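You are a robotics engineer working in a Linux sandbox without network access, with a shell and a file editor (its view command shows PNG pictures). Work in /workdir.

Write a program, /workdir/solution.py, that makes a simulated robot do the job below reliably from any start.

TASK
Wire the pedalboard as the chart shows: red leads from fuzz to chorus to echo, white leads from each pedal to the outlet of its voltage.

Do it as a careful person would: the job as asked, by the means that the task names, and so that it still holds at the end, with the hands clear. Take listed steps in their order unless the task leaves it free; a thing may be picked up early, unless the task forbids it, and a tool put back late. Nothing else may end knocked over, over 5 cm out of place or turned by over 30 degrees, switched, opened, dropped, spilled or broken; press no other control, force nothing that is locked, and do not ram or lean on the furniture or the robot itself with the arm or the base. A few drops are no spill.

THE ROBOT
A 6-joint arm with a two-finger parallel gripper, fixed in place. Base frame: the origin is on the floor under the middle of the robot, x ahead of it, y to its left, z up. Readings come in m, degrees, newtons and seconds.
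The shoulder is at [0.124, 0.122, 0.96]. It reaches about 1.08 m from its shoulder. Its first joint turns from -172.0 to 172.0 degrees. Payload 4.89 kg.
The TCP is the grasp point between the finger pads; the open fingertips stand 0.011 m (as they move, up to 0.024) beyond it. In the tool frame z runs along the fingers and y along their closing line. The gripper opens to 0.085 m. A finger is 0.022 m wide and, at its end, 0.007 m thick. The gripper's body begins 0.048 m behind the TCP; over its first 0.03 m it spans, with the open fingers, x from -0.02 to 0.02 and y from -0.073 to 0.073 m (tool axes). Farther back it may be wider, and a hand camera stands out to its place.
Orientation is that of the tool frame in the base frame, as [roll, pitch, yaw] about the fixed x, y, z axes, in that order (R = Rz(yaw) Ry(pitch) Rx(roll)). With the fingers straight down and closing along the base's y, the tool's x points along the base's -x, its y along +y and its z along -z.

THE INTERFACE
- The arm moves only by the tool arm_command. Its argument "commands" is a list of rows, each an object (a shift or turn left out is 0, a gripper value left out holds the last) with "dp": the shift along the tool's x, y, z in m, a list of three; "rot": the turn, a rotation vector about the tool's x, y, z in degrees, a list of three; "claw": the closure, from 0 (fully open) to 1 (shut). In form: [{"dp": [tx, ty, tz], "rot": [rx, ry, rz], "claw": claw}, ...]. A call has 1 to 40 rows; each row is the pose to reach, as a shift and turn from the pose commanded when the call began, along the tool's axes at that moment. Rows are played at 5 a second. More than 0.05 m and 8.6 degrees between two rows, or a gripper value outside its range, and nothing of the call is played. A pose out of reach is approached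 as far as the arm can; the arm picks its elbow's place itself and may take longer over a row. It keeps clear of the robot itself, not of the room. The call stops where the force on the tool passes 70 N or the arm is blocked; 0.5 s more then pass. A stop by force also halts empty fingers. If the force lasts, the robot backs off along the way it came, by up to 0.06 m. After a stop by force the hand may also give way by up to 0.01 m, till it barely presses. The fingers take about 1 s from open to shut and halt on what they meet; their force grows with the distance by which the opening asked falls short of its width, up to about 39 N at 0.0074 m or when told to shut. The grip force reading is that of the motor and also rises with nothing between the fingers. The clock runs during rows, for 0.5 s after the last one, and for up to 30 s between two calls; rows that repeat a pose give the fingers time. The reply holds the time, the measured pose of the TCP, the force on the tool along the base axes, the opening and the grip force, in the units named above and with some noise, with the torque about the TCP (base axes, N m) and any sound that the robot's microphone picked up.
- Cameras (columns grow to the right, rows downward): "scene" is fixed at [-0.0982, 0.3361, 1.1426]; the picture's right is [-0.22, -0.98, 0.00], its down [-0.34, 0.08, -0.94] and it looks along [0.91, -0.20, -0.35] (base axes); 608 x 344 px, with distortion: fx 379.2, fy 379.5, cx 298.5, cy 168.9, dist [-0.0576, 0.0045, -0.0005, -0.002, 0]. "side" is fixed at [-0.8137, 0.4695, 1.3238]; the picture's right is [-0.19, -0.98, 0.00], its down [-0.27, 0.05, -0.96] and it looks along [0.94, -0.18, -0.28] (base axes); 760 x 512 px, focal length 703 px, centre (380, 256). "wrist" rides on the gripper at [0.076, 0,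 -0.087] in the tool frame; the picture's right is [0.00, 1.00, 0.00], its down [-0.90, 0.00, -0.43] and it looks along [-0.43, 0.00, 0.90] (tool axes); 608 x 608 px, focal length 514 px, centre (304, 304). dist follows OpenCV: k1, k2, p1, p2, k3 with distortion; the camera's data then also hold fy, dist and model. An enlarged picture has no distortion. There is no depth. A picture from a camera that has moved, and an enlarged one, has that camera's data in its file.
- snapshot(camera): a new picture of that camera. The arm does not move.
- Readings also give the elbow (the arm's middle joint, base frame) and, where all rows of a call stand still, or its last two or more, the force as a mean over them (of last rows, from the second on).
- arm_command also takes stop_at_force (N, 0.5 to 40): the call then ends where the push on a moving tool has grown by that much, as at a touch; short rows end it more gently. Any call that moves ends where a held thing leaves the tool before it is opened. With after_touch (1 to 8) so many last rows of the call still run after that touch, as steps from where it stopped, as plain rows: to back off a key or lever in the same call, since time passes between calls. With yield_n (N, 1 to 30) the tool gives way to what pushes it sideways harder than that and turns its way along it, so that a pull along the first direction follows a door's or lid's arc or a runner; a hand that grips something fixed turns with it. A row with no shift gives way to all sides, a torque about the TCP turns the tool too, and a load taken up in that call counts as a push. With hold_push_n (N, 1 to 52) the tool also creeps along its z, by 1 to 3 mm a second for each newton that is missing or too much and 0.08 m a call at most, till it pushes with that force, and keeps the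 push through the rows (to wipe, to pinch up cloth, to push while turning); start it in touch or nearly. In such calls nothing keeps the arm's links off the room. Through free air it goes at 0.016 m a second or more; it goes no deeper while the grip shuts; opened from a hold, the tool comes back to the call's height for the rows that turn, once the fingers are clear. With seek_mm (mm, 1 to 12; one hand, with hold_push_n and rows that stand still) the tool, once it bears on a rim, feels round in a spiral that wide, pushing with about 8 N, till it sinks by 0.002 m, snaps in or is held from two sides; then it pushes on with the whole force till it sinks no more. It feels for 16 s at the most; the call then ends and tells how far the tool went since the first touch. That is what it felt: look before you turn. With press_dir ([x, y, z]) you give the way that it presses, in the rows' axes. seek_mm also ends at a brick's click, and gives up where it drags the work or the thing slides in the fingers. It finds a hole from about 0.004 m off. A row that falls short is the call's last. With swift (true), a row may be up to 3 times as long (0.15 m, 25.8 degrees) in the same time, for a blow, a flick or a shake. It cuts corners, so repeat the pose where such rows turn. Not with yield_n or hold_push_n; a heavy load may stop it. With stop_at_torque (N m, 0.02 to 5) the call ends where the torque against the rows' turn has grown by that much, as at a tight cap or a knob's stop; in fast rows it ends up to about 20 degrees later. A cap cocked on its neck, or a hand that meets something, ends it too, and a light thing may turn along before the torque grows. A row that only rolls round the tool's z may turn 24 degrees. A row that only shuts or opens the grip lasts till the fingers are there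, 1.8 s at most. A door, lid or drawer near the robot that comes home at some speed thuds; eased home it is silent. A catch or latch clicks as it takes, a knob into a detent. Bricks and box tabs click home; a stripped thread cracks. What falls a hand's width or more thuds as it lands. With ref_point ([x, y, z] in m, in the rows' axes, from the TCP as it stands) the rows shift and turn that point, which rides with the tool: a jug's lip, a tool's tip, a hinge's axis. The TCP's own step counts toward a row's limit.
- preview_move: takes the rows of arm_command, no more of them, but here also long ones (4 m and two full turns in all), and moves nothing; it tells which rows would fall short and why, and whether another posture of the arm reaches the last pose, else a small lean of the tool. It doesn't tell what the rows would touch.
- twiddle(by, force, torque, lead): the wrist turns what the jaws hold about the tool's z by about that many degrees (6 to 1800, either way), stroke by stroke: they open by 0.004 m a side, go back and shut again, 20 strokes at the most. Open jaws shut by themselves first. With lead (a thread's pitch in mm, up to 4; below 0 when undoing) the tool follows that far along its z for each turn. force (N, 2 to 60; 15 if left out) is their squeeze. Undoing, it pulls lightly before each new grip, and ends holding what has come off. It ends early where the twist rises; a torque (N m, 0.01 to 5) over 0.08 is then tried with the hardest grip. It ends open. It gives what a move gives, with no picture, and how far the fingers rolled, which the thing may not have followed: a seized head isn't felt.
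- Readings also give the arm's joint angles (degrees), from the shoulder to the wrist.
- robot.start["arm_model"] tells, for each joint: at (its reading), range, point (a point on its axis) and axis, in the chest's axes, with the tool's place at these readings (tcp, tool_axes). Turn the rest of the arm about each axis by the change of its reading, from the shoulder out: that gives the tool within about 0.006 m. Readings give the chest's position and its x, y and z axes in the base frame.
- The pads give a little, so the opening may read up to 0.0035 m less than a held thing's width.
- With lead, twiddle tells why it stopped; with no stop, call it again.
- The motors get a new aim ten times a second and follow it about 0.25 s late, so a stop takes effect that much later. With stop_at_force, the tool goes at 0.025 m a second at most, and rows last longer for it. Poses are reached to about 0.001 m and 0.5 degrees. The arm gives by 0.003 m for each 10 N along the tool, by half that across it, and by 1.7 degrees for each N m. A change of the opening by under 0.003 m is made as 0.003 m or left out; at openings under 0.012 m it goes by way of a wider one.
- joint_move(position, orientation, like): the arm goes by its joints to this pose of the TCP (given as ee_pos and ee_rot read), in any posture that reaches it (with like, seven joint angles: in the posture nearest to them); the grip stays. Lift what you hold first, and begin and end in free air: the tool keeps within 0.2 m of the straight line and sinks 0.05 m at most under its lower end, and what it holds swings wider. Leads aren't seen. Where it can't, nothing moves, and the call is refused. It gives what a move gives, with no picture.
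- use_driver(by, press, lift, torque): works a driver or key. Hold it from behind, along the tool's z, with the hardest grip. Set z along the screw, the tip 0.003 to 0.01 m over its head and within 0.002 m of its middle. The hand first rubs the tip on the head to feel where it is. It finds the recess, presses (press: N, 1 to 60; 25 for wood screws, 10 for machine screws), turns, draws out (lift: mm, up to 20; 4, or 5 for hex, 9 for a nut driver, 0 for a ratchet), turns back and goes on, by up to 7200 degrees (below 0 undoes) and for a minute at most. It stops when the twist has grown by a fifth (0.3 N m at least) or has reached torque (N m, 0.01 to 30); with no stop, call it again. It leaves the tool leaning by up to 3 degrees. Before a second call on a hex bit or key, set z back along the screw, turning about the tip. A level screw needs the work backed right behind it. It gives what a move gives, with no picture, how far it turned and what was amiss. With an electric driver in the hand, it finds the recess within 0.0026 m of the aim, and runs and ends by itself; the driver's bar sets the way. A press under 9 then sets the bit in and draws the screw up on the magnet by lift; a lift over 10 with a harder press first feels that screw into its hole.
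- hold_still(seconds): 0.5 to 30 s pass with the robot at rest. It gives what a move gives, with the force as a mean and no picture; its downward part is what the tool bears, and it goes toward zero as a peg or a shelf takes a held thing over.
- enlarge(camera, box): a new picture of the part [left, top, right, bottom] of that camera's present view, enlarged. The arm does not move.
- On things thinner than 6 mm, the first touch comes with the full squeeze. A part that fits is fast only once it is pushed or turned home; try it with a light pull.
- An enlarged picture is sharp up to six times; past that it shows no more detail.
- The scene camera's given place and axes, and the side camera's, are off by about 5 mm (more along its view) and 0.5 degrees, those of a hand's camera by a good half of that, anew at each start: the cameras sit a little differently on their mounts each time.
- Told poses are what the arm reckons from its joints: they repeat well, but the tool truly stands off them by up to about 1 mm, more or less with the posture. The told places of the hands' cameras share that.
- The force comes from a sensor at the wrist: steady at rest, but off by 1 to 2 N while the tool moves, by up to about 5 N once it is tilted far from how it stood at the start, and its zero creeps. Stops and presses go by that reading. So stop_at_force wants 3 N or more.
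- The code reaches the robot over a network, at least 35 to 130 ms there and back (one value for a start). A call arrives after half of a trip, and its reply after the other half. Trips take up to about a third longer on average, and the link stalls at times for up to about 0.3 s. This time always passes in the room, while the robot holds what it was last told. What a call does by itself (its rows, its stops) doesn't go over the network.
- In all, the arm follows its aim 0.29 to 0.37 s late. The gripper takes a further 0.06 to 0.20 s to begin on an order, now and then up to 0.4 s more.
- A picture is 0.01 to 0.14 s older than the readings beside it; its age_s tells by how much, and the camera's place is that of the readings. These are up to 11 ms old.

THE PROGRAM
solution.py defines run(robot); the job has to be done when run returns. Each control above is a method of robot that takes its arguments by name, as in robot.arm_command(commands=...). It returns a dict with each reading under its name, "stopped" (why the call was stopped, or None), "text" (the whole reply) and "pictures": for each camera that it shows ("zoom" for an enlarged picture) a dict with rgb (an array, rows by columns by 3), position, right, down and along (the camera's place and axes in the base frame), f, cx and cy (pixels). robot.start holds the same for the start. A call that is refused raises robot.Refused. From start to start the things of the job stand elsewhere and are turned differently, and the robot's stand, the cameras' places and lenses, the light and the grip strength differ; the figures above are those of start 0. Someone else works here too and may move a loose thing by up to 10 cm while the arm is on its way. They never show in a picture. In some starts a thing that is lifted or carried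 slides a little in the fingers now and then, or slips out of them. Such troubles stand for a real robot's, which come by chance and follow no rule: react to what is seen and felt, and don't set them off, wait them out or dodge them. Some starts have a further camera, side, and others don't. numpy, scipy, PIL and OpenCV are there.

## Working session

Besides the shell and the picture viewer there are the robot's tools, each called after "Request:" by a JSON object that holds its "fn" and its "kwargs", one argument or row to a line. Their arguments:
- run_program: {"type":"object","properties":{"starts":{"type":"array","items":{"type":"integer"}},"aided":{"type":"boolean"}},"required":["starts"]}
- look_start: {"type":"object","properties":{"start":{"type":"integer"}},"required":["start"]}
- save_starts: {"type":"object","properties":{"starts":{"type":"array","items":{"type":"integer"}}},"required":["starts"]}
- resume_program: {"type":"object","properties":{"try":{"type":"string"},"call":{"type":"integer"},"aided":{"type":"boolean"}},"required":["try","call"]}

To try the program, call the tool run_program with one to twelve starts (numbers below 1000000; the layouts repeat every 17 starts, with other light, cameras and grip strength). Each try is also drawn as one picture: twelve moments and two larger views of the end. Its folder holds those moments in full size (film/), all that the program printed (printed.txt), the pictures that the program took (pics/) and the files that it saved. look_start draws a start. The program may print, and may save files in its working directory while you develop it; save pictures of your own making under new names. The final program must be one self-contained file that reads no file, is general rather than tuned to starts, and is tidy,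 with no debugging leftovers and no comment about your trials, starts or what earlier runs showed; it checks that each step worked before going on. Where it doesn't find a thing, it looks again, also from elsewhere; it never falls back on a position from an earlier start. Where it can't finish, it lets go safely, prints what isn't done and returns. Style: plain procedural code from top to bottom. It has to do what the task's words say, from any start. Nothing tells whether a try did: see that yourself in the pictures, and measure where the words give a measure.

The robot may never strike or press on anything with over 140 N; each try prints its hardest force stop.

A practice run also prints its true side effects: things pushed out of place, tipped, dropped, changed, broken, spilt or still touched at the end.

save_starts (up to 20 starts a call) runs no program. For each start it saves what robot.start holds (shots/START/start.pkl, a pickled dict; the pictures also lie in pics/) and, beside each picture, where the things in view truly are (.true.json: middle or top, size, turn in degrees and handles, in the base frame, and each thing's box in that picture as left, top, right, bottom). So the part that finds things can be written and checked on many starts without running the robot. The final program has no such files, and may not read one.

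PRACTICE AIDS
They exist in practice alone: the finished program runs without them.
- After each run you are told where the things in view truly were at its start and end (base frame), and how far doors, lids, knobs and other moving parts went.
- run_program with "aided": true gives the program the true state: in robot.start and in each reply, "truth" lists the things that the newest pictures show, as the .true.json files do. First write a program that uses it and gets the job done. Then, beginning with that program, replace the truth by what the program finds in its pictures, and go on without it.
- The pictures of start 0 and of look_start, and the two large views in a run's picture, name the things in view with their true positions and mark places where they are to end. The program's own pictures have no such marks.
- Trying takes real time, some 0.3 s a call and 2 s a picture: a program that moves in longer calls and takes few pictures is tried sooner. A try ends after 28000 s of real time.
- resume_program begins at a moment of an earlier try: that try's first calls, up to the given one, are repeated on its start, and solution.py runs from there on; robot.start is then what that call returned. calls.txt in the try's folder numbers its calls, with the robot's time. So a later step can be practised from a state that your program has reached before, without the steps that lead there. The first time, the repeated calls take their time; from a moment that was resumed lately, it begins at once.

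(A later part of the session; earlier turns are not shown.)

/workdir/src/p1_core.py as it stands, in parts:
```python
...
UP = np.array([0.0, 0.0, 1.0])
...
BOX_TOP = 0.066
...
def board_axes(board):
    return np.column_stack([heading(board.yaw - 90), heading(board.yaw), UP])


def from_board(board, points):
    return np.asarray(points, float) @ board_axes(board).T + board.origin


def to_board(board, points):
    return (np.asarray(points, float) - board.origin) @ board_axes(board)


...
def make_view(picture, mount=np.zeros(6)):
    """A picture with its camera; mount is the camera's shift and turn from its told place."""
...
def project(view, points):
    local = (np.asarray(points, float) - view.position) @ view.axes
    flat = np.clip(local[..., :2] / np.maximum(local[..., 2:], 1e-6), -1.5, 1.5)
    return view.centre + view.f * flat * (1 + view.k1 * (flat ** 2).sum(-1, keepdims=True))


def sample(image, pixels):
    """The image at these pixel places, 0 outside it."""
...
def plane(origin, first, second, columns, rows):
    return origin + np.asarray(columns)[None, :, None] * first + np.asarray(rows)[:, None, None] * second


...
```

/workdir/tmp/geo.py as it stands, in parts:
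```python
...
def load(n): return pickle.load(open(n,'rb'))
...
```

Request:
{"fn": "run_program", "kwargs": {
  "starts": [0,12],
  "aided": true
}}

```text
start 0: the program ran to its end; ended at 262 s after 171 calls; force stops 0; side effects: none; picture: runs/010_start0/film.png
truly, at the start (base frame, m): patch lead middle [0.753, 0.2, 0.743]; patch plug middle [0.606, 0.337, 0.746], turned 49.0 degrees; patch plug middle [0.9, 0.063, 0.746], turned 49.0 degrees; patch lead middle [0.801, 0.083, 0.743]; patch plug middle [0.66, 0.225, 0.746], turned 47.0 degrees; patch plug middle [0.943, -0.06, 0.746], turned 47.0 degrees; power lead middle [0.649, 0.19, 0.742]; power plug middle [0.473, 0.347, 0.746], turned -132.0 degrees; power plug middle [0.825, 0.033, 0.746], turned -132.0 degrees; power lead middle [0.738, 0.045, 0.742]; power plug middle [0.569, 0.209, 0.746], turned -134.0 degrees; power plug middle [0.907, -0.12, 0.746], turned -134.0 degrees; power lead middle [0.579, 0.165, 0.742]; power plug middle [0.4, 0.319, 0.746], turned -131.0 degrees; power plug middle [0.758, 0.012, 0.746], turned -131.0 degrees
truly, at the end (base frame, m): patch lead middle [0.665, 0.214, 0.755]; patch plug middle [0.659, 0.367, 0.781], turned -87.0 degrees; patch plug middle [0.812, 0.09, 0.747], turned 62.0 degrees; patch lead middle [0.801, 0.083, 0.743]; patch plug middle [0.66, 0.225, 0.747], turned -134.0 degrees; patch plug middle [0.943, -0.06, 0.747], turned -134.0 degrees; power lead middle [0.62, 0.22, 0.751]; power plug middle [0.448, 0.371, 0.746], turned -142.0 degrees; power plug middle [0.822, 0.18, 0.781], turned -80.0 degrees; power lead middle [0.738, 0.045, 0.742]; power plug middle [0.569, 0.209, 0.746], turned -134.0 degrees;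 power plug middle [0.907, -0.12, 0.746], turned -134.0 degrees; power lead middle [0.579, 0.165, 0.742]; power plug middle [0.4, 0.319, 0.746], turned -131.0 degrees; power plug middle [0.758, 0.012, 0.746], turned -131.0 degrees
, 'ee_rot', 'force', 'mean force', 'moment', 'grip_width', 'grip_force', 'joint angles', 'elbow', "joints allow a turn about the tool's z of", 'chest position', 'chest axes', 'truth', 'pictures']
-28.8:-0.5(-0,-0) -27.5:-0.6(-0,-0) -24.9:-0.6(-0,-0) -23.5:-0.4(-1,-0) -21.3:-0.4(-0,-0) -19.7:1.5(-1,0) -18.2:5.2(-2,1) -15.7:2.7(-2,-0) -13.6:3.0(-2,0) -12.1:4.9(-2,1) -11.5:7.7(-2,2)
-10.9:10.2(-1,2) -10.6:11.7(-0,2) -10.2:13.3(-2,2) -7.3:9.7(-1,0) -6.5:9.1(-1,1) -5.4:9.2(0,1) -4.8:9.3(-1,1) -3.3:9.2(-0,1) -2.7:9.1(-1,1) -1.5:9.1(0,1) 0.0:9.1(-0,0)* snap 0.3:8.9(-1,-1) 0.4:12.2(0,-0) 0.5:14.3(-1,0) 0.5:16.8(-0,1) 0.6:21.2(-1,2)
0.6:21.0(-0,2) 0.5:16.6(0,1) 0.5:12.6(0,-0) 0.5:9.8(-1,-1) 0.5:5.4(-0,-2) 0.5:3.0(-1,-2) 0.4:0.2(0,-3) 0.4:-2.9(-1,-4) 0.3:-7.9(-1,-5) -1.0:-8.8(-1,-5) -1.6:-8.9(-1,-5) -2.5:-9.0(-0,-5) -3.5:-9.3(-1,-6) -4.6:-9.4(-1,-6)
-7.5:-9.7(-1,-5) -12.6:-4.1(-1,-3) -15.5:-3.4(-1,-3) -19.6:0.4(-1,-3)* pop -21.7:-2.4(-1,-3) -25.4:-1.4(-1,-3) -28.1:-0.3(0,-1) -30.7:-0.5(0,-0)
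hold 8 -18.4 [42.4  3.1  0.1] [-1.1 -5.1  1.2] False None 126.4
hold 12 -10.4 [42.3  2.8 -0. ] [  0.4 -12.    4.2] False None 130.1
hold 16 0.3 [42.3  2.8 -0. ] [  0.9 -10.2   3.4] True None 133.8
white ('chorus', 0) ['stopped', 'text', 'time_s', 'ee_pos', 'ee_rot', 'force', 'mean force', 'moment', 'grip_width', 'grip_force', 'joint angles', 'elbow', "joints allow a turn about the tool's z of", 'chest position', 'chest axes', 'truth', 'pictures']
-9.4:0.4(0,-0) -9.4:0.4(0,-0) -8.6:0.3(-0,-0) -8.5:1.5(-1,0) -7.3:2.8(-2,0) -6.8:3.4(-2,0) -6.6:3.9(-2,0) -6.3:4.3(-2,0) -5.6:5.2(-1,1) -5.4:6.4(-1,1) -4.3:6.2(-3,1) -4.1:6.6(-1,1) -3.8:7.7(-3,1) -3.4:9.5(-2,2) -3.2:10.2(-2,2) -3.1:10.4(-2,2) -0.4:7.2(-3,1)* snap -0.4:5.9(-2,0) 1.2:6.2(-2,-2) 1.2:6.1(-2,-2) 1.3:8.4(-4,-2) 1.3:10.9(-3,-1) 1.4:10.9(-3,-1) 1.5:15.1(-4,-1) 1.5:17.1(-3,-0) 1.5:17.3(-3,-0)
1.5:17.3(-3,-0) 1.5:15.3(-4,-1) 1.5:15.2(-4,-1) 1.5:11.1(-3,-2) 1.5:8.9(-4,-2) 1.4:6.4(-2,-2) 1.3:4.0(-2,-2) 1.3:3.9(-2,-2) 1.2:-0.1(-1,-3) 1.2:0.2(-0,-3) 1.2:-3.3(-0,-2) 1.2:-3.3(-0,-2) 1.0:-6.0(-1,-4) 0.7:-6.2(1,-3) -0.5:-6.1(-0,-3) -0.5:-6.0(-1,-3) -1.6:-6.1(-0,-3) -5.1:-2.8(-0,-1) -5.1:-0.0(-0,0) -6.8:1.4(0,0)* pop -6.9:0.7(0,0) -7.6:0.2(-1,0) -7.5:0.3(-1,0) -9.0:-0.6(-0,0) -10.1:-0.7(-0,-0) -10.1:-0.6(-0,-0) -11.4:-0.6(-0,-1) -11.4:-0.6(-0,-0)
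hold 8 -4.7 [42.1  3.   0. ] [-1.8 -3.9  1.3] False None 245.1
hold 12 -2.8 [42.2  2.5  0.2] [ -3.7 -12.1   3. ] False None 248.8
hold 16 1.4 [42.1  2.4  0.1] [ -3.1 -15.3   2.4] True None 252.4

start 12: the program ran to its end; ended at 277 s after 171 calls; force stops 0; side effects: none; picture: runs/010_start12/film.png
truly, at the start (base frame, m): patch lead middle [0.59, 0.208, 0.743]; patch plug middle [0.448, 0.35, 0.746], turned 46.0 degrees; patch plug middle [0.736, 0.07, 0.746], turned 49.0 degrees; patch lead middle [0.647, 0.123, 0.743]; patch plug middle [0.496, 0.255, 0.746], turned 51.0 degrees; patch plug middle [0.8, -0.008, 0.746], turned 54.0 degrees; power lead middle [0.544, 0.177, 0.742]; power plug middle [0.382, 0.348, 0.746], turned -137.0 degrees; power plug middle [0.706, 0.005, 0.746], turned -137.0 degrees; power lead middle [0.553, 0.063, 0.742]; power plug middle [0.395, 0.239, 0.746], turned -137.0 degrees; power plug middle [0.708, -0.115, 0.746], turned -137.0 degrees; power lead middle [0.45, 0.153, 0.742]; power plug middle [0.293, 0.329, 0.746], turned -136.0 degrees; power plug middle [0.609, -0.022, 0.746], turned -135.0 degrees; pedalboard middle [0.714, 0.259, 0.781], turned -41.0 degrees
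truly, at the end (base frame, m): patch lead middle [0.59, 0.208, 0.743]; patch plug middle [0.448, 0.35, 0.746], turned 46.0 degrees; patch plug middle [0.736, 0.07, 0.746], turned 49.0 degrees; patch lead middle [0.535, 0.166, 0.755]; patch plug middle [0.525, 0.312, 0.781], turned -85.0 degrees; patch plug middle [0.691, 0.061, 0.747], turned 60.0 degrees; power lead middle [0.53, 0.19, 0.748]; power plug middle [0.373, 0.357, 0.746], turned -139.0 degrees; power plug middle [0.71, 0.146, 0.781], turned 142.0 degrees; power lead middle [0.553, 0.063, 0.742]; power plug middle [0.395, 0.239, 0.746], turned -137.0 degrees; power plug middle [0.708, -0.115, 0.746], turned -137.0 degrees; power lead middle [0.45, 0.153, 0.742]; power plug middle [0.293, 0.329, 0.746], turned -136.0 degrees; power plug middle [0.609, -0.022, 0.746], turned -135.0 degrees
1) ['stopped', 'text', 'time_s', 'ee_pos', 'ee_rot', 'force', 'mean force', 'moment', 'grip_width', 'grip_force', 'joint angles', 'elbow', "joints allow a turn about the tool's z of", 'chest position', 'chest axes', 'truth', 'pictures']
-28.9:-0.0(0,0) -27.8:0.2(0,0) -25.8:0.2(0,-0) -23.2:0.4(-0,1) -21.4:0.5(-1,1) -19.5:0.9(-1,0) -17.8:3.4(-1,1) -16.7:5.3(-0,1) -13.9:3.5(-1,-0) -12.0:3.4(-1,-0) -10.8:4.9(-1,0)
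-10.5:6.9(-0,1) -10.1:8.3(-2,1) -9.4:10.5(-2,2) -9.1:11.7(-2,2) -8.4:14.3(-2,2) -8.1:15.5(-3,3) -5.0:9.0(-1,1) -4.4:9.2(-1,2) -3.5:9.1(-1,2) -2.2:9.0(-1,2) -1.7:9.2(-1,0) -0.1:9.2(-0,-0) 0.6:9.1(-1,-1)* snap 1.8:9.2(-1,-1) 2.1:11.2(-1,-1) 2.1:15.9(-2,0)
2.1:11.9(-1,-1) 2.1:9.4(-2,-1) 2.1:7.0(-0,-1) 2.0:3.9(-1,-2) 2.0:-0.1(-0,-3) 1.9:-2.8(-1,-4) 1.9:-6.7(-0,-5) 1.6:-8.7(-1,-5) 1.4:-8.9(-2,-5) -0.6:-9.1(-1,-5) -1.6:-8.8(-2,-5) -1.6:-9.4(-2,-5) -3.0:-9.6(-1,-5) -4.5:-9.7(-1,-5)
-7.1:-9.6(-1,-5) -12.8:-3.3(-0,-3) -15.5:-3.7(-1,-3) -19.0:-0.7(0,-2)* pop -22.1:-2.3(-1,-3) -25.2:-1.1(-2,-1) -28.3:-0.8(0,0) -31.1:-0.6(0,-0)
hold 8 -17.0 [49.2  2.9  0.1] [ 1.3 -4.3  1.2] False None 133.0
hold 12 -9.4 [49.2  2.6  0.2] [  0.5 -10.7   1.4] False None 136.8
hold 16 0.2 [49.2  2.7  0.1] [ 1.8 -9.1  2.3] True None 140.5
white ('chorus', 0) ['stopped', 'text', 'time_s', 'ee_pos', 'ee_rot', 'force', 'mean force', 'moment', 'grip_width', 'grip_force', 'joint angles', 'elbow', "joints allow a turn about the tool's z of", 'chest position', 'chest axes', 'truth', 'pictures']
-10.3:0.1(0,-0) -9.2:0.8(0,-1) -8.7:1.4(1,-0) -8.2:2.4(2,0) -7.6:2.7(0,0) -7.4:2.6(2,-2) -6.8:3.6(1,-1) -6.5:6.1(1,-1) -6.5:6.2(1,-1) -5.2:6.0(2,-2) -5.1:6.5(1,-1) -4.6:8.1(2,-1) -4.0:9.5(0,-0) -3.8:10.3(0,-0) -1.6:8.8(2,-1) -1.1:6.0(2,-1)* snap -0.3:6.0(2,-1) 0.4:6.0(2,-1) 0.4:6.8(2,-1) 0.5:9.6(3,-1) 0.5:11.6(1,-0) 0.6:14.1(1,-0) 0.7:16.4(2,-0) 0.8:18.1(0,0) 0.8:20.5(1,0) 0.8:20.5(1,0)
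0.9:20.5(1,0) 0.8:18.6(0,0) 0.8:16.8(2,-0) 0.8:14.4(1,-0) 0.8:14.3(1,-1) 0.7:10.2(3,-1) 0.6:7.5(2,-1) 0.6:7.3(2,-1) 0.6:3.0(4,-2) 0.6:2.8(4,-2) 0.4:0.2(3,-2) 0.4:-3.6(4,-3) 0.4:-3.9(4,-3) 0.1:-6.0(3,-3) -0.1:-6.1(2,-3) -1.4:-5.7(3,-3) -1.6:-6.1(2,-3) -3.1:-5.7(2,-3) -3.3:-6.0(2,-3) -3.3:-6.0(2,-3) -7.3:1.3(2,-2)* pop -7.6:0.8(1,-3) -7.6:0.9(0,-3) -8.9:-0.1(1,-1) -8.9:-0.0(2,-0) -10.0:-0.6(0,0) -10.3:-0.5(0,-0) -11.3:-0.2(0,0)
hold 8 -6.2 [48.9  2.2 -0.1] [ 3.4 -7.5  1.3] False None 258.5
hold 12 -3.3 [48.9  2.  -0.1] [  2.8 -11.9   2.1] False None 262.3
hold 16 0.8 [49.   1.8  0. ] [  1.4 -16.8   2.5] True None 266.0
```

```bash
cd /workdir; cat > tmp/t8.py <<'E'
import sys,pickle,time,glob
exec(''.join(open(f).read() for f in sorted(glob.glob('src/p*.py'))))
TOPS=Record(cell=0.0008,left=-0.285,front=0.003)
def box_tops(board, views):
    grid = plane(board.origin + BOX_TOP * UP, *board_axes(board).T[:2], np.arange(-0.285, 0.285, 0.0008), np.arange(0.003, 0.07, 0.0008))
    total = 0
    for view in views:
        grey = np.log(np.float32(view.rgb).mean(-1) + 20)
        total += sample(grey - cv2.GaussianBlur(grey, (0, 0), 10), project(view, grid))
    return total
def follow(ref,now,board):
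    warp=np.eye(2,3,dtype=np.float32)
    for blur in (6,2.5,0.8):
        match,warp=cv2.findTransformECC(*[cv2.GaussianBlur(i,(0,0),blur) for i in (ref,now)],warp,cv2.MOTION_EUCLIDEAN,(3,40,1e-5),None,1)
    corner=np.array([-0.285,0.003])
    shift=corner+0.0008*(warp@np.r_[-corner/0.0008,1])
    return match,Record(origin=from_board(board,np.r_[shift,0]),yaw=board.yaw+np.degrees(np.arctan2(warp[1,0],warp[0,0])))
ims=[]
for run in ('009_start0','009_start12'):
    ref=None
    for f in sorted(glob.glob(f'runs/{run}/??s.pkl')):
        d=pickle.load(open(f,'rb'));b=Record(origin=d['args'][0][0],yaw=d['args'][0][1]);views=[make_view(p,d['mount']) for p in d['args'][1]]
        now=box_tops(b,views)
        if ref is None: ref=now;b0=b;ims.append(now)
        t=time.time();m,s=follow(ref,now,b)
        print(f[-7:-4],round(m,2),(to_board(b0,s.origin)[:2]*1000).round(1),round(s.yaw-b0.yaw,2),'| est',(to_board(b0,b.origin)[:2]*1000).round(1),round(b.yaw-b0.yaw,2),round(time.time()-t,2))
    ims.append(now)
cv2.imwrite('tmp/a.png',cv2.resize(np.vstack([np.clip(128+200*i[::-1],0,255) for i in ims]).astype(np.uint8),None,fx=2,fy=2))
E
python3 tmp/t8.py
```

```text
01s 1.0 [-0. -0.] -0.0 | est [0. 0.] 0.0 0.02
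02s 0.93 [-0.  0.] 0.16 | est [0. 0.] 0.0 0.04
03s 0.97 [-0.5  0.9] -0.14 | est [0. 0.] 0.0 0.04
04s 0.95 [-0.5  0.9] -0.14 | est [0. 0.] 0.0 0.04
05s 0.95 [-0.4  0.8] -0.05 | est [0. 0.] 0.0 0.05
06s 0.96 [-0.2  0.8] -0.08 | est [0. 0.] 0.0 0.06
07s 0.92 [0.4 2.4] 0.21 | est [0. 0.] 0.0 0.04
08s 0.86 [1.7 6. ] 1.02 | est [0. 0.] 0.0 0.05
09s 0.86 [1.9 5.9] 1.14 | est [0. 0.] 0.0 0.06
10s 0.83 [2.  5.8] 1.1 | est [0. 0.] 0.0 0.05
11s 0.87 [1.9 5.9] 1.05 | est [0. 0.] 0.0 0.04
12s 0.86 [2.1 6.4] 1.23 | est [0. 0.] 0.0 0.05
13s 0.86 [2.3 6.6] 1.18 | est [0. 0.] 0.0 0.05
14s 0.84 [2.1 6.3] 1.22 | est [0. 0.] 0.0 0.05
15s 0.97 [ 3.5 11. ] 2.12 | est [ 3.5 10.9] 2.06 0.12
16s 0.98 [ 3.9 11.2] 2.19 | est [ 3.5 10.9] 2.06 0.03
17s 0.93 [ 3.7 11.5] 2.32 | est [ 3.5 10.9] 2.06 0.03
18s 0.96 [ 3.9 11.1] 2.27 | est [ 3.5 10.9] 2.06 0.03
19s 0.94 [ 3.9 11.3] 2.23 | est [ 3.5 10.9] 2.06 0.04
20s 0.81 [ 1.9 16.4] 1.01 | est [ 3.5 10.9] 2.06 0.04
21s 0.86 [ 1.6 16.4] 1.15 | est [ 3.5 10.9] 2.06 0.05
22s 0.88 [ 1.9 16.4] 1.06 | est [ 3.5 10.9] 2.06 0.04
23s 0.85 [ 2.  16.4] 1.1 | est [ 3.5 10.9] 2.06 0.04
01s 1.0 [0. 0.] 0.0 | est [0. 0.] 0.0 0.02
02s 0.94 [-0.5  0.9] -0.28 | est [0. 0.] 0.0 0.03
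03s 0.94 [-0.6  0.9] -0.15 | est [0. 0.] 0.0 0.04
04s 0.97 [-0.5  0.8] -0.21 | est [0. 0.] 0.0 0.03
05s 0.95 [-0.6  1.2] -0.35 | est [0. 0.] 0.0 0.03
06s 0.93 [-0.5 -0.2] -0.36 | est [0. 0.] 0.0 0.03
07s 0.96 [-0.7 -0.2] -0.51 | est [0. 0.] 0.0 0.03
08s 0.95 [-0.6  0. ] -0.42 | est [0. 0.] 0.0 0.05
09s 0.96 [-0.7  0. ] -0.41 | est [0. 0.] 0.0 0.03
10s 0.92 [-0.5  0.3] -0.4 | est [0. 0.] 0.0 0.04
11s 0.94 [-0.6  0.1] -0.43 | est [0. 0.] 0.0 0.03
12s 0.88 [-0.6  0.2] -0.36 | est [0. 0.] 0.0 0.04
13s 0.95 [-0.7 -0.2] -0.39 | est [0. 0.] 0.0 0.04
14s 0.95 [-0.6 -0.1] -0.39 | est [0. 0.] 0.0 0.03
15s 0.96 [-0.7 -0.2] -0.34 | est [0. 0.] 0.0 0.04
16s 0.95 [-0.5 -0.4] -0.4 | est [0. 0.] 0.0 0.03
17s 0.94 [-0.5 -0. ] -0.41 | est [0. 0.] 0.0 0.03
18s 0.96 [-0.4  0.3] -0.3 | est [0. 0.] 0.0 0.03
19s 0.78 [ 2.4 10. ] 1.76 | est [0. 0.] 0.0 0.06
20s 0.8 [2.7 9.7] 1.69 | est [0. 0.] 0.0 0.07
21s 0.81 [2.6 9.8] 1.72 | est [0. 0.] 0.0 0.06
22s 0.79 [2.8 9.9] 1.71 | est [0. 0.] 0.0 0.07
23s 0.78 [2.6 9.9] 1.75 | est [0. 0.] 0.0 0.08
```

View /workdir/tmp/a.png

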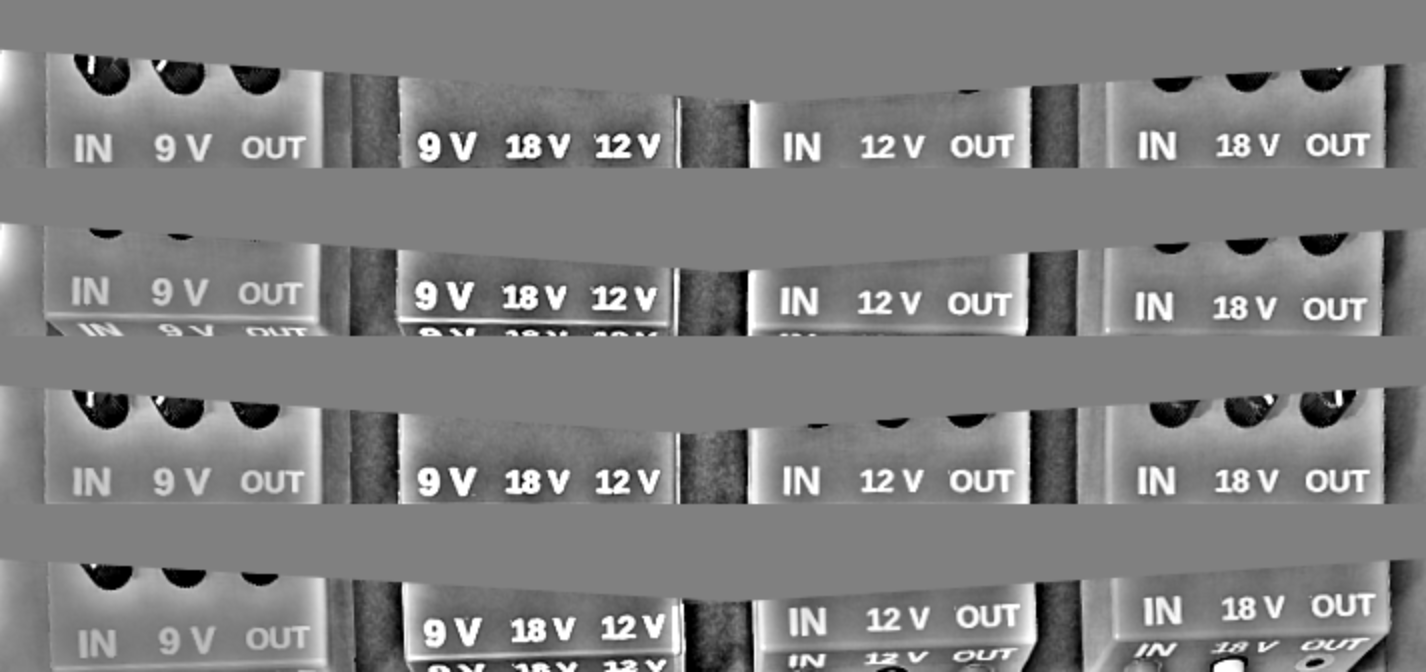

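```bash
cd /workdir && ls && cat build.sh && wc -l src/* && cat src/p1_core.py src/p2_arm.py
```

```text
build.sh
pics
runs
shots
solution.py
src
start0
tmp
#!/bin/bash
cd /workdir; cat src/p[1-9]_*.py > solution.py; [ "$1" = dev ] && cat tmp/dev.py >> solution.py; python3 -c "import ast;ast.parse(open('solution.py').read())"; wc -l solution.py
  124 src/p1_core.py
  127 src/p2_arm.py
  172 src/p3_board.py
  205 src/p4_leads.py
   89 src/p5_look.py
  249 src/p6_hand.py
   88 src/p7_run.py
 1054 total
"""Wire a pedalboard: two red patch leads from pedal to pedal, three white leads to the power supply."""
import itertools
from types import SimpleNamespace as Record

import cv2
import numpy as np
from scipy import ndimage
from scipy.optimize import least_squares
from scipy.spatial.transform import Rotation

UP = np.array([0.0, 0.0, 1.0])
BENCH_HEIGHT = 0.74
CAMERA_IN_TOOL = np.array([0.076, 0.0, -0.087])
FINGER_TIP, FINGER_HALF, FINGER_THICKNESS = 0.024, 0.011, 0.007
CARRY_HEIGHT = 0.058
SWING = 7.5
DROOP = 0.12

# The pedalboard, in its own frame: x along the row of boxes from fuzz to echo, y into the
# boxes from the mouths of the jacks, z up from the bench.
BOXES = {"fuzz": -0.213, "supply": -0.071, "chorus": 0.071, "echo": 0.213}
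JACK_PITCH = 0.036
JACK_HEIGHT = 0.041
BOX_TOP = 0.066
JACKS = [(box, k) for box in BOXES for k in (-1, 0, 1)]

# The leads. Places on a plug count from the middle of its body toward its tip; back is where the
# cable leaves it, and length is that of the cable between the two plugs.
LEADS = {
    "red": Record(count=2, radius=0.0065, half=0.018, back=0.029, pin=0.029, cable=0.0023, length=0.333),
    "white": Record(count=3, radius=0.0057, half=0.013, back=0.024, pin=0.0085, cable=0.0018, length=0.431),
}


# ---------------------------------------------------------------- geometry and pictures

def heading(yaw):
    return np.array([np.cos(np.radians(yaw)), np.sin(np.radians(yaw)), 0.0])


def wrap(angle):
    return (angle + 180.0) % 360.0 - 180.0


def tool_axes(angles):
    """Tool frame for (yaw, pitch, roll): the camera looks toward yaw, pitch leans the fingers that way."""
    yaw, pitch, roll = angles
    return Rotation.from_euler("ZXY", [yaw, roll, -pitch], degrees=True).as_matrix() * [-1, 1, -1]


def board_axes(board):
    return np.column_stack([heading(board.yaw - 90), heading(board.yaw), UP])


def from_board(board, points):
    return np.asarray(points, float) @ board_axes(board).T + board.origin


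def to_board(board, points):
    return (np.asarray(points, float) - board.origin) @ board_axes(board)


def jack_place(jack):
    return np.array([BOXES[jack[0]] + jack[1] * JACK_PITCH, 0.0, JACK_HEIGHT])


def make_view(picture, mount=np.zeros(6)):
    """A picture with its camera; mount is the camera's shift and turn from its told place."""
    axes = np.column_stack([picture["right"], picture["down"], picture["along"]])
    return Record(picture=picture, rgb=np.ascontiguousarray(picture["rgb"]),
                  position=np.asarray(picture["position"]) + axes @ mount[:3],
                  axes=axes @ Rotation.from_rotvec(mount[3:]).as_matrix(),
                  f=picture["f"], centre=np.array([picture["cx"], picture["cy"]]) - 0.5,
                  k1=picture["dist"][0] if "dist" in picture else 0.0)


def project(view, points):
    local = (np.asarray(points, float) - view.position) @ view.axes
    flat = np.clip(local[..., :2] / np.maximum(local[..., 2:], 1e-6), -1.5, 1.5)
    return view.centre + view.f * flat * (1 + view.k1 * (flat ** 2).sum(-1, keepdims=True))


def sample(image, pixels):
    """The image at these pixel places, 0 outside it."""
    pixels = np.asarray(pixels, np.float32)
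    rows = pixels.reshape(-1, pixels.shape[-2], 2)
    values = np.concatenate([cv2.remap(image, rows[i:i + 30000], None, cv2.INTER_LINEAR)
                             for i in range(0, len(rows), 30000)])
    return values.reshape(pixels.shape[:-1] + image.shape[2:])


def plane(origin, first, second, columns, rows):
    return origin + np.asarray(columns)[None, :, None] * first + np.asarray(rows)[:, None, None] * second


def pedal_colours(rgb):
    hue, sat, val = cv2.split(cv2.cvtColor(rgb, cv2.COLOR_RGB2HSV))
    masks = [(hue >= 5) & (hue <= 18) & (sat > 150), (hue >= 55) & (hue <= 88) & (sat > 80),
             (hue >= 98) & (hue <= 118) & (sat > 155)]
    return (np.dstack(masks) & (val > 45)[..., None]).astype(np.float32)


def find_board_roughly(views):
    """The board whose orange, green and blue tops best fit all the views, or None."""
    cell = 0.005
    xs, ys = np.arange(-0.2, 1.4, cell), np.arange(-1.2, 1.2, cell)
    grid = plane(UP * (BENCH_HEIGHT + BOX_TOP - 0.01), np.eye(3)[0], np.eye(3)[1], xs, ys)
    colour = np.zeros(grid.shape, np.float32)
    for view in views:
        pixels = project(view, grid)
        tops = cv2.GaussianBlur(sample(pedal_colours(view.rgb), pixels), (0, 0), 5)
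        colour += tops - 0.6 * cv2.GaussianBlur(tops, (0, 0), 12)
    best = Record(score=0.0)
    for yaw in np.arange(-120.0, 120.0, 1.5):
        fits = []
        for k, box in enumerate(("fuzz", "chorus", "echo")):
            shift = (heading(yaw - 90) * BOXES[box] + heading(yaw) * 0.06)[:2] / cell
            fits.append(cv2.warpAffine(np.ascontiguousarray(colour[..., k]), np.c_[np.eye(2), -shift],
                                       (len(xs), len(ys))))
        score = np.cbrt(np.prod(np.maximum(fits, 0), axis=0))
        row, column = np.unravel_index(score.argmax(), score.shape)
        if score[row, column] > best.score:
            best = Record(score=score[row, column], yaw=yaw, origin=np.array([xs[column], ys[row], BENCH_HEIGHT]))
    return best if best.score > 0.2 else None


# ---------------------------------------------------------------- the arm

class Trouble(Exception):
    """A step did not work out; the caller may look again and retry."""


def arm_pose(model, joints):
    """Place and axes of the tool at these joint angles, and how the joints move it."""
    turn, shift, axes, points = np.eye(3), np.zeros(3), [], []
    for angle, zero, point, axis in zip(joints, model["at"], model["point"], model["axis"]):
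        axes.append(turn @ axis)
        points.append(turn @ point + shift)
        turn = turn @ cv2.Rodrigues(np.radians(angle - zero) * np.array(axis, float))[0]
        shift = points[-1] - turn @ point
    place = turn @ model["tcp"] + shift
    rates = np.vstack([np.cross(axes, place - np.array(points)).T, np.array(axes).T])
    return place + model["chest"], turn @ np.array(model["tool_axes"]).T, rates


def reachable(job, place, angles):
    """Whether the arm takes this pose in its usual posture, well within its joints' ranges."""
    model = job.model
    bearing = np.degrees(np.arctan2(place[1], place[0]))
    joints = np.array([bearing - 15, 15, 0, 100, 115, 90, bearing - 15 - angles[0]], float)
    axes = tool_axes(angles)
    for _ in range(25):
        now, now_axes, rates = arm_pose(model, joints)
        miss = np.r_[place - now, cv2.Rodrigues(axes @ now_axes.T)[0].ravel()]
        if np.linalg.norm(miss) < 1e-3:
            low, high = np.array(model["range"], float).T
            spare = np.array([4, 4, -1, 4, 4, 4, 3])
            return bool(np.all((joints > low + spare) & (joints < high - spare)) and joints[3] > 16 and 25 < joints[5] < 155)
        step = np.degrees(rates.T @ np.linalg.solve(rates @ rates.T + 1e-4 * np.eye(6), miss))
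        joints += step * min(1.0, 25 / np.abs(step).max())
    return False


def note(job, reply):
    job.reply = reply
    job.place = np.array(reply["ee_pos"], float)
    job.axes = Rotation.from_euler("xyz", reply["ee_rot"], degrees=True).as_matrix()
    yaw, roll, pitch = Rotation.from_matrix(job.axes * [-1, 1, -1]).as_euler("ZXY", degrees=True)
    wrist = reply["joint angles"][0] - reply["joint angles"][6]
    job.angles = np.array([wrist + wrap(yaw - wrist), -pitch, roll])
    return reply


def move(job, *poses, step=0.04, opening=None, settle=0, **options):
    """Go through the poses (place, angles) in straight lines. Returns why it stopped early, or None."""
    path, last = [], (job.place, job.angles)
    for place, angles in poses:
        place, angles = np.array(place, float), np.array(angles, float)
        count = int(max(np.linalg.norm(place - last[0]) / step, np.abs(angles - last[1]).sum() / 7.5)) + 1
        path += [(last[0] + (place - last[0]) * k / count, last[1] + (angles - last[1]) * k / count)
                 for k in range(1, count + 1)]
        last = (place, angles)
    path += [last] * settle
    origin, axes = job.place, job.axes
    for first in range(0, len(path), 36):
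        part = path[first:first + 36]
        rows = [{"dp": (axes.T @ (place - origin)).tolist(),
                 "rot": Rotation.from_matrix(axes.T @ tool_axes(angles)).as_rotvec(degrees=True).tolist()}
                for place, angles in part]
        if opening is not None:
            rows = [dict(row, claw=1 - opening / 0.085) for row in rows]
        stopped = note(job, job.robot.arm_command(commands=rows, **options))["stopped"]
        if stopped:
            return stopped
        origin, axes = part[-1][0], tool_axes(part[-1][1])
    return None


def travel(job, pose, opening=None, height=0.15):
    """Take the empty hand to a pose, over everything on the bench."""
    place, angles = pose
    level = BENCH_HEIGHT + height
    ways = [(job.place + UP * (level - job.place[2]), job.angles)] if job.place[2] < level - 0.005 else []
    if ways and move(job, *ways):
        raise Trouble("the hand met something on its way up")
    ways = [(place + UP * (level - place[2]), angles)] if place[2] < level - 0.005 else []
    if move(job, *ways, pose, opening=opening, settle=2):
        raise Trouble("the hand met something on its way")


def look(job, box=None):
    if box is None:
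        return make_view(job.robot.snapshot(camera="wrist")["pictures"]["wrist"], job.mount)
    return make_view(job.robot.enlarge(camera="wrist", box=list(box))["pictures"]["zoom"], job.mount)


def camera_pose(target, distance, yaw, pitch, raised=0.0):
    """Tool pose from which the hand camera sees target, so many degrees above the middle of its picture."""
    axes = tool_axes((yaw, pitch, 0))
    slant = np.radians(25.5 - raised)
    sight = axes @ [-np.sin(slant), 0, np.cos(slant)]
    return target - distance * sight - axes @ CAMERA_IN_TOOL, np.array([yaw, pitch, 0.0])


def swung(pose, axis, angle):
    """The pose after turning the hand about its camera."""
    place, angles = pose
    before = tool_axes(angles)
    after = Rotation.from_rotvec(axis * angle, degrees=True).as_matrix() @ before
    yaw, roll, pitch = Rotation.from_matrix(after * [-1, 1, -1]).as_euler("ZXY", degrees=True)
    return place + (before - after) @ CAMERA_IN_TOOL, np.array([angles[0] + wrap(yaw - angles[0]), -pitch, roll])


def overhead_pose(job, board, front):
    """A pose high over the bench that shows the strip so far before the board, with room to swing."""
    target = from_board(board, [0, -front, 0])
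    for _ in range(12):
        for pitch in (-10, -3, 4, 11):
            pose = camera_pose(target, 0.6, board.yaw, pitch, 8)
            if all(reachable(job, *swung(pose, heading(board.yaw), angle)) for angle in (-SWING, SWING)):
                return pose
        target = target * [0.94, 0.94, 1]
    raise Trouble("no view of the bench is within reach")


def new_job(robot):
    start = robot.start
    job = Record(robot=robot, mount=np.zeros(6), board=None, wires=[], seated={}, snapped=set(), doubted=set(),
                 spoilt=[], held=None, model=dict(start["arm_model"], chest=np.array(start["chest position"], float)))
    note(job, start)
    return job
```

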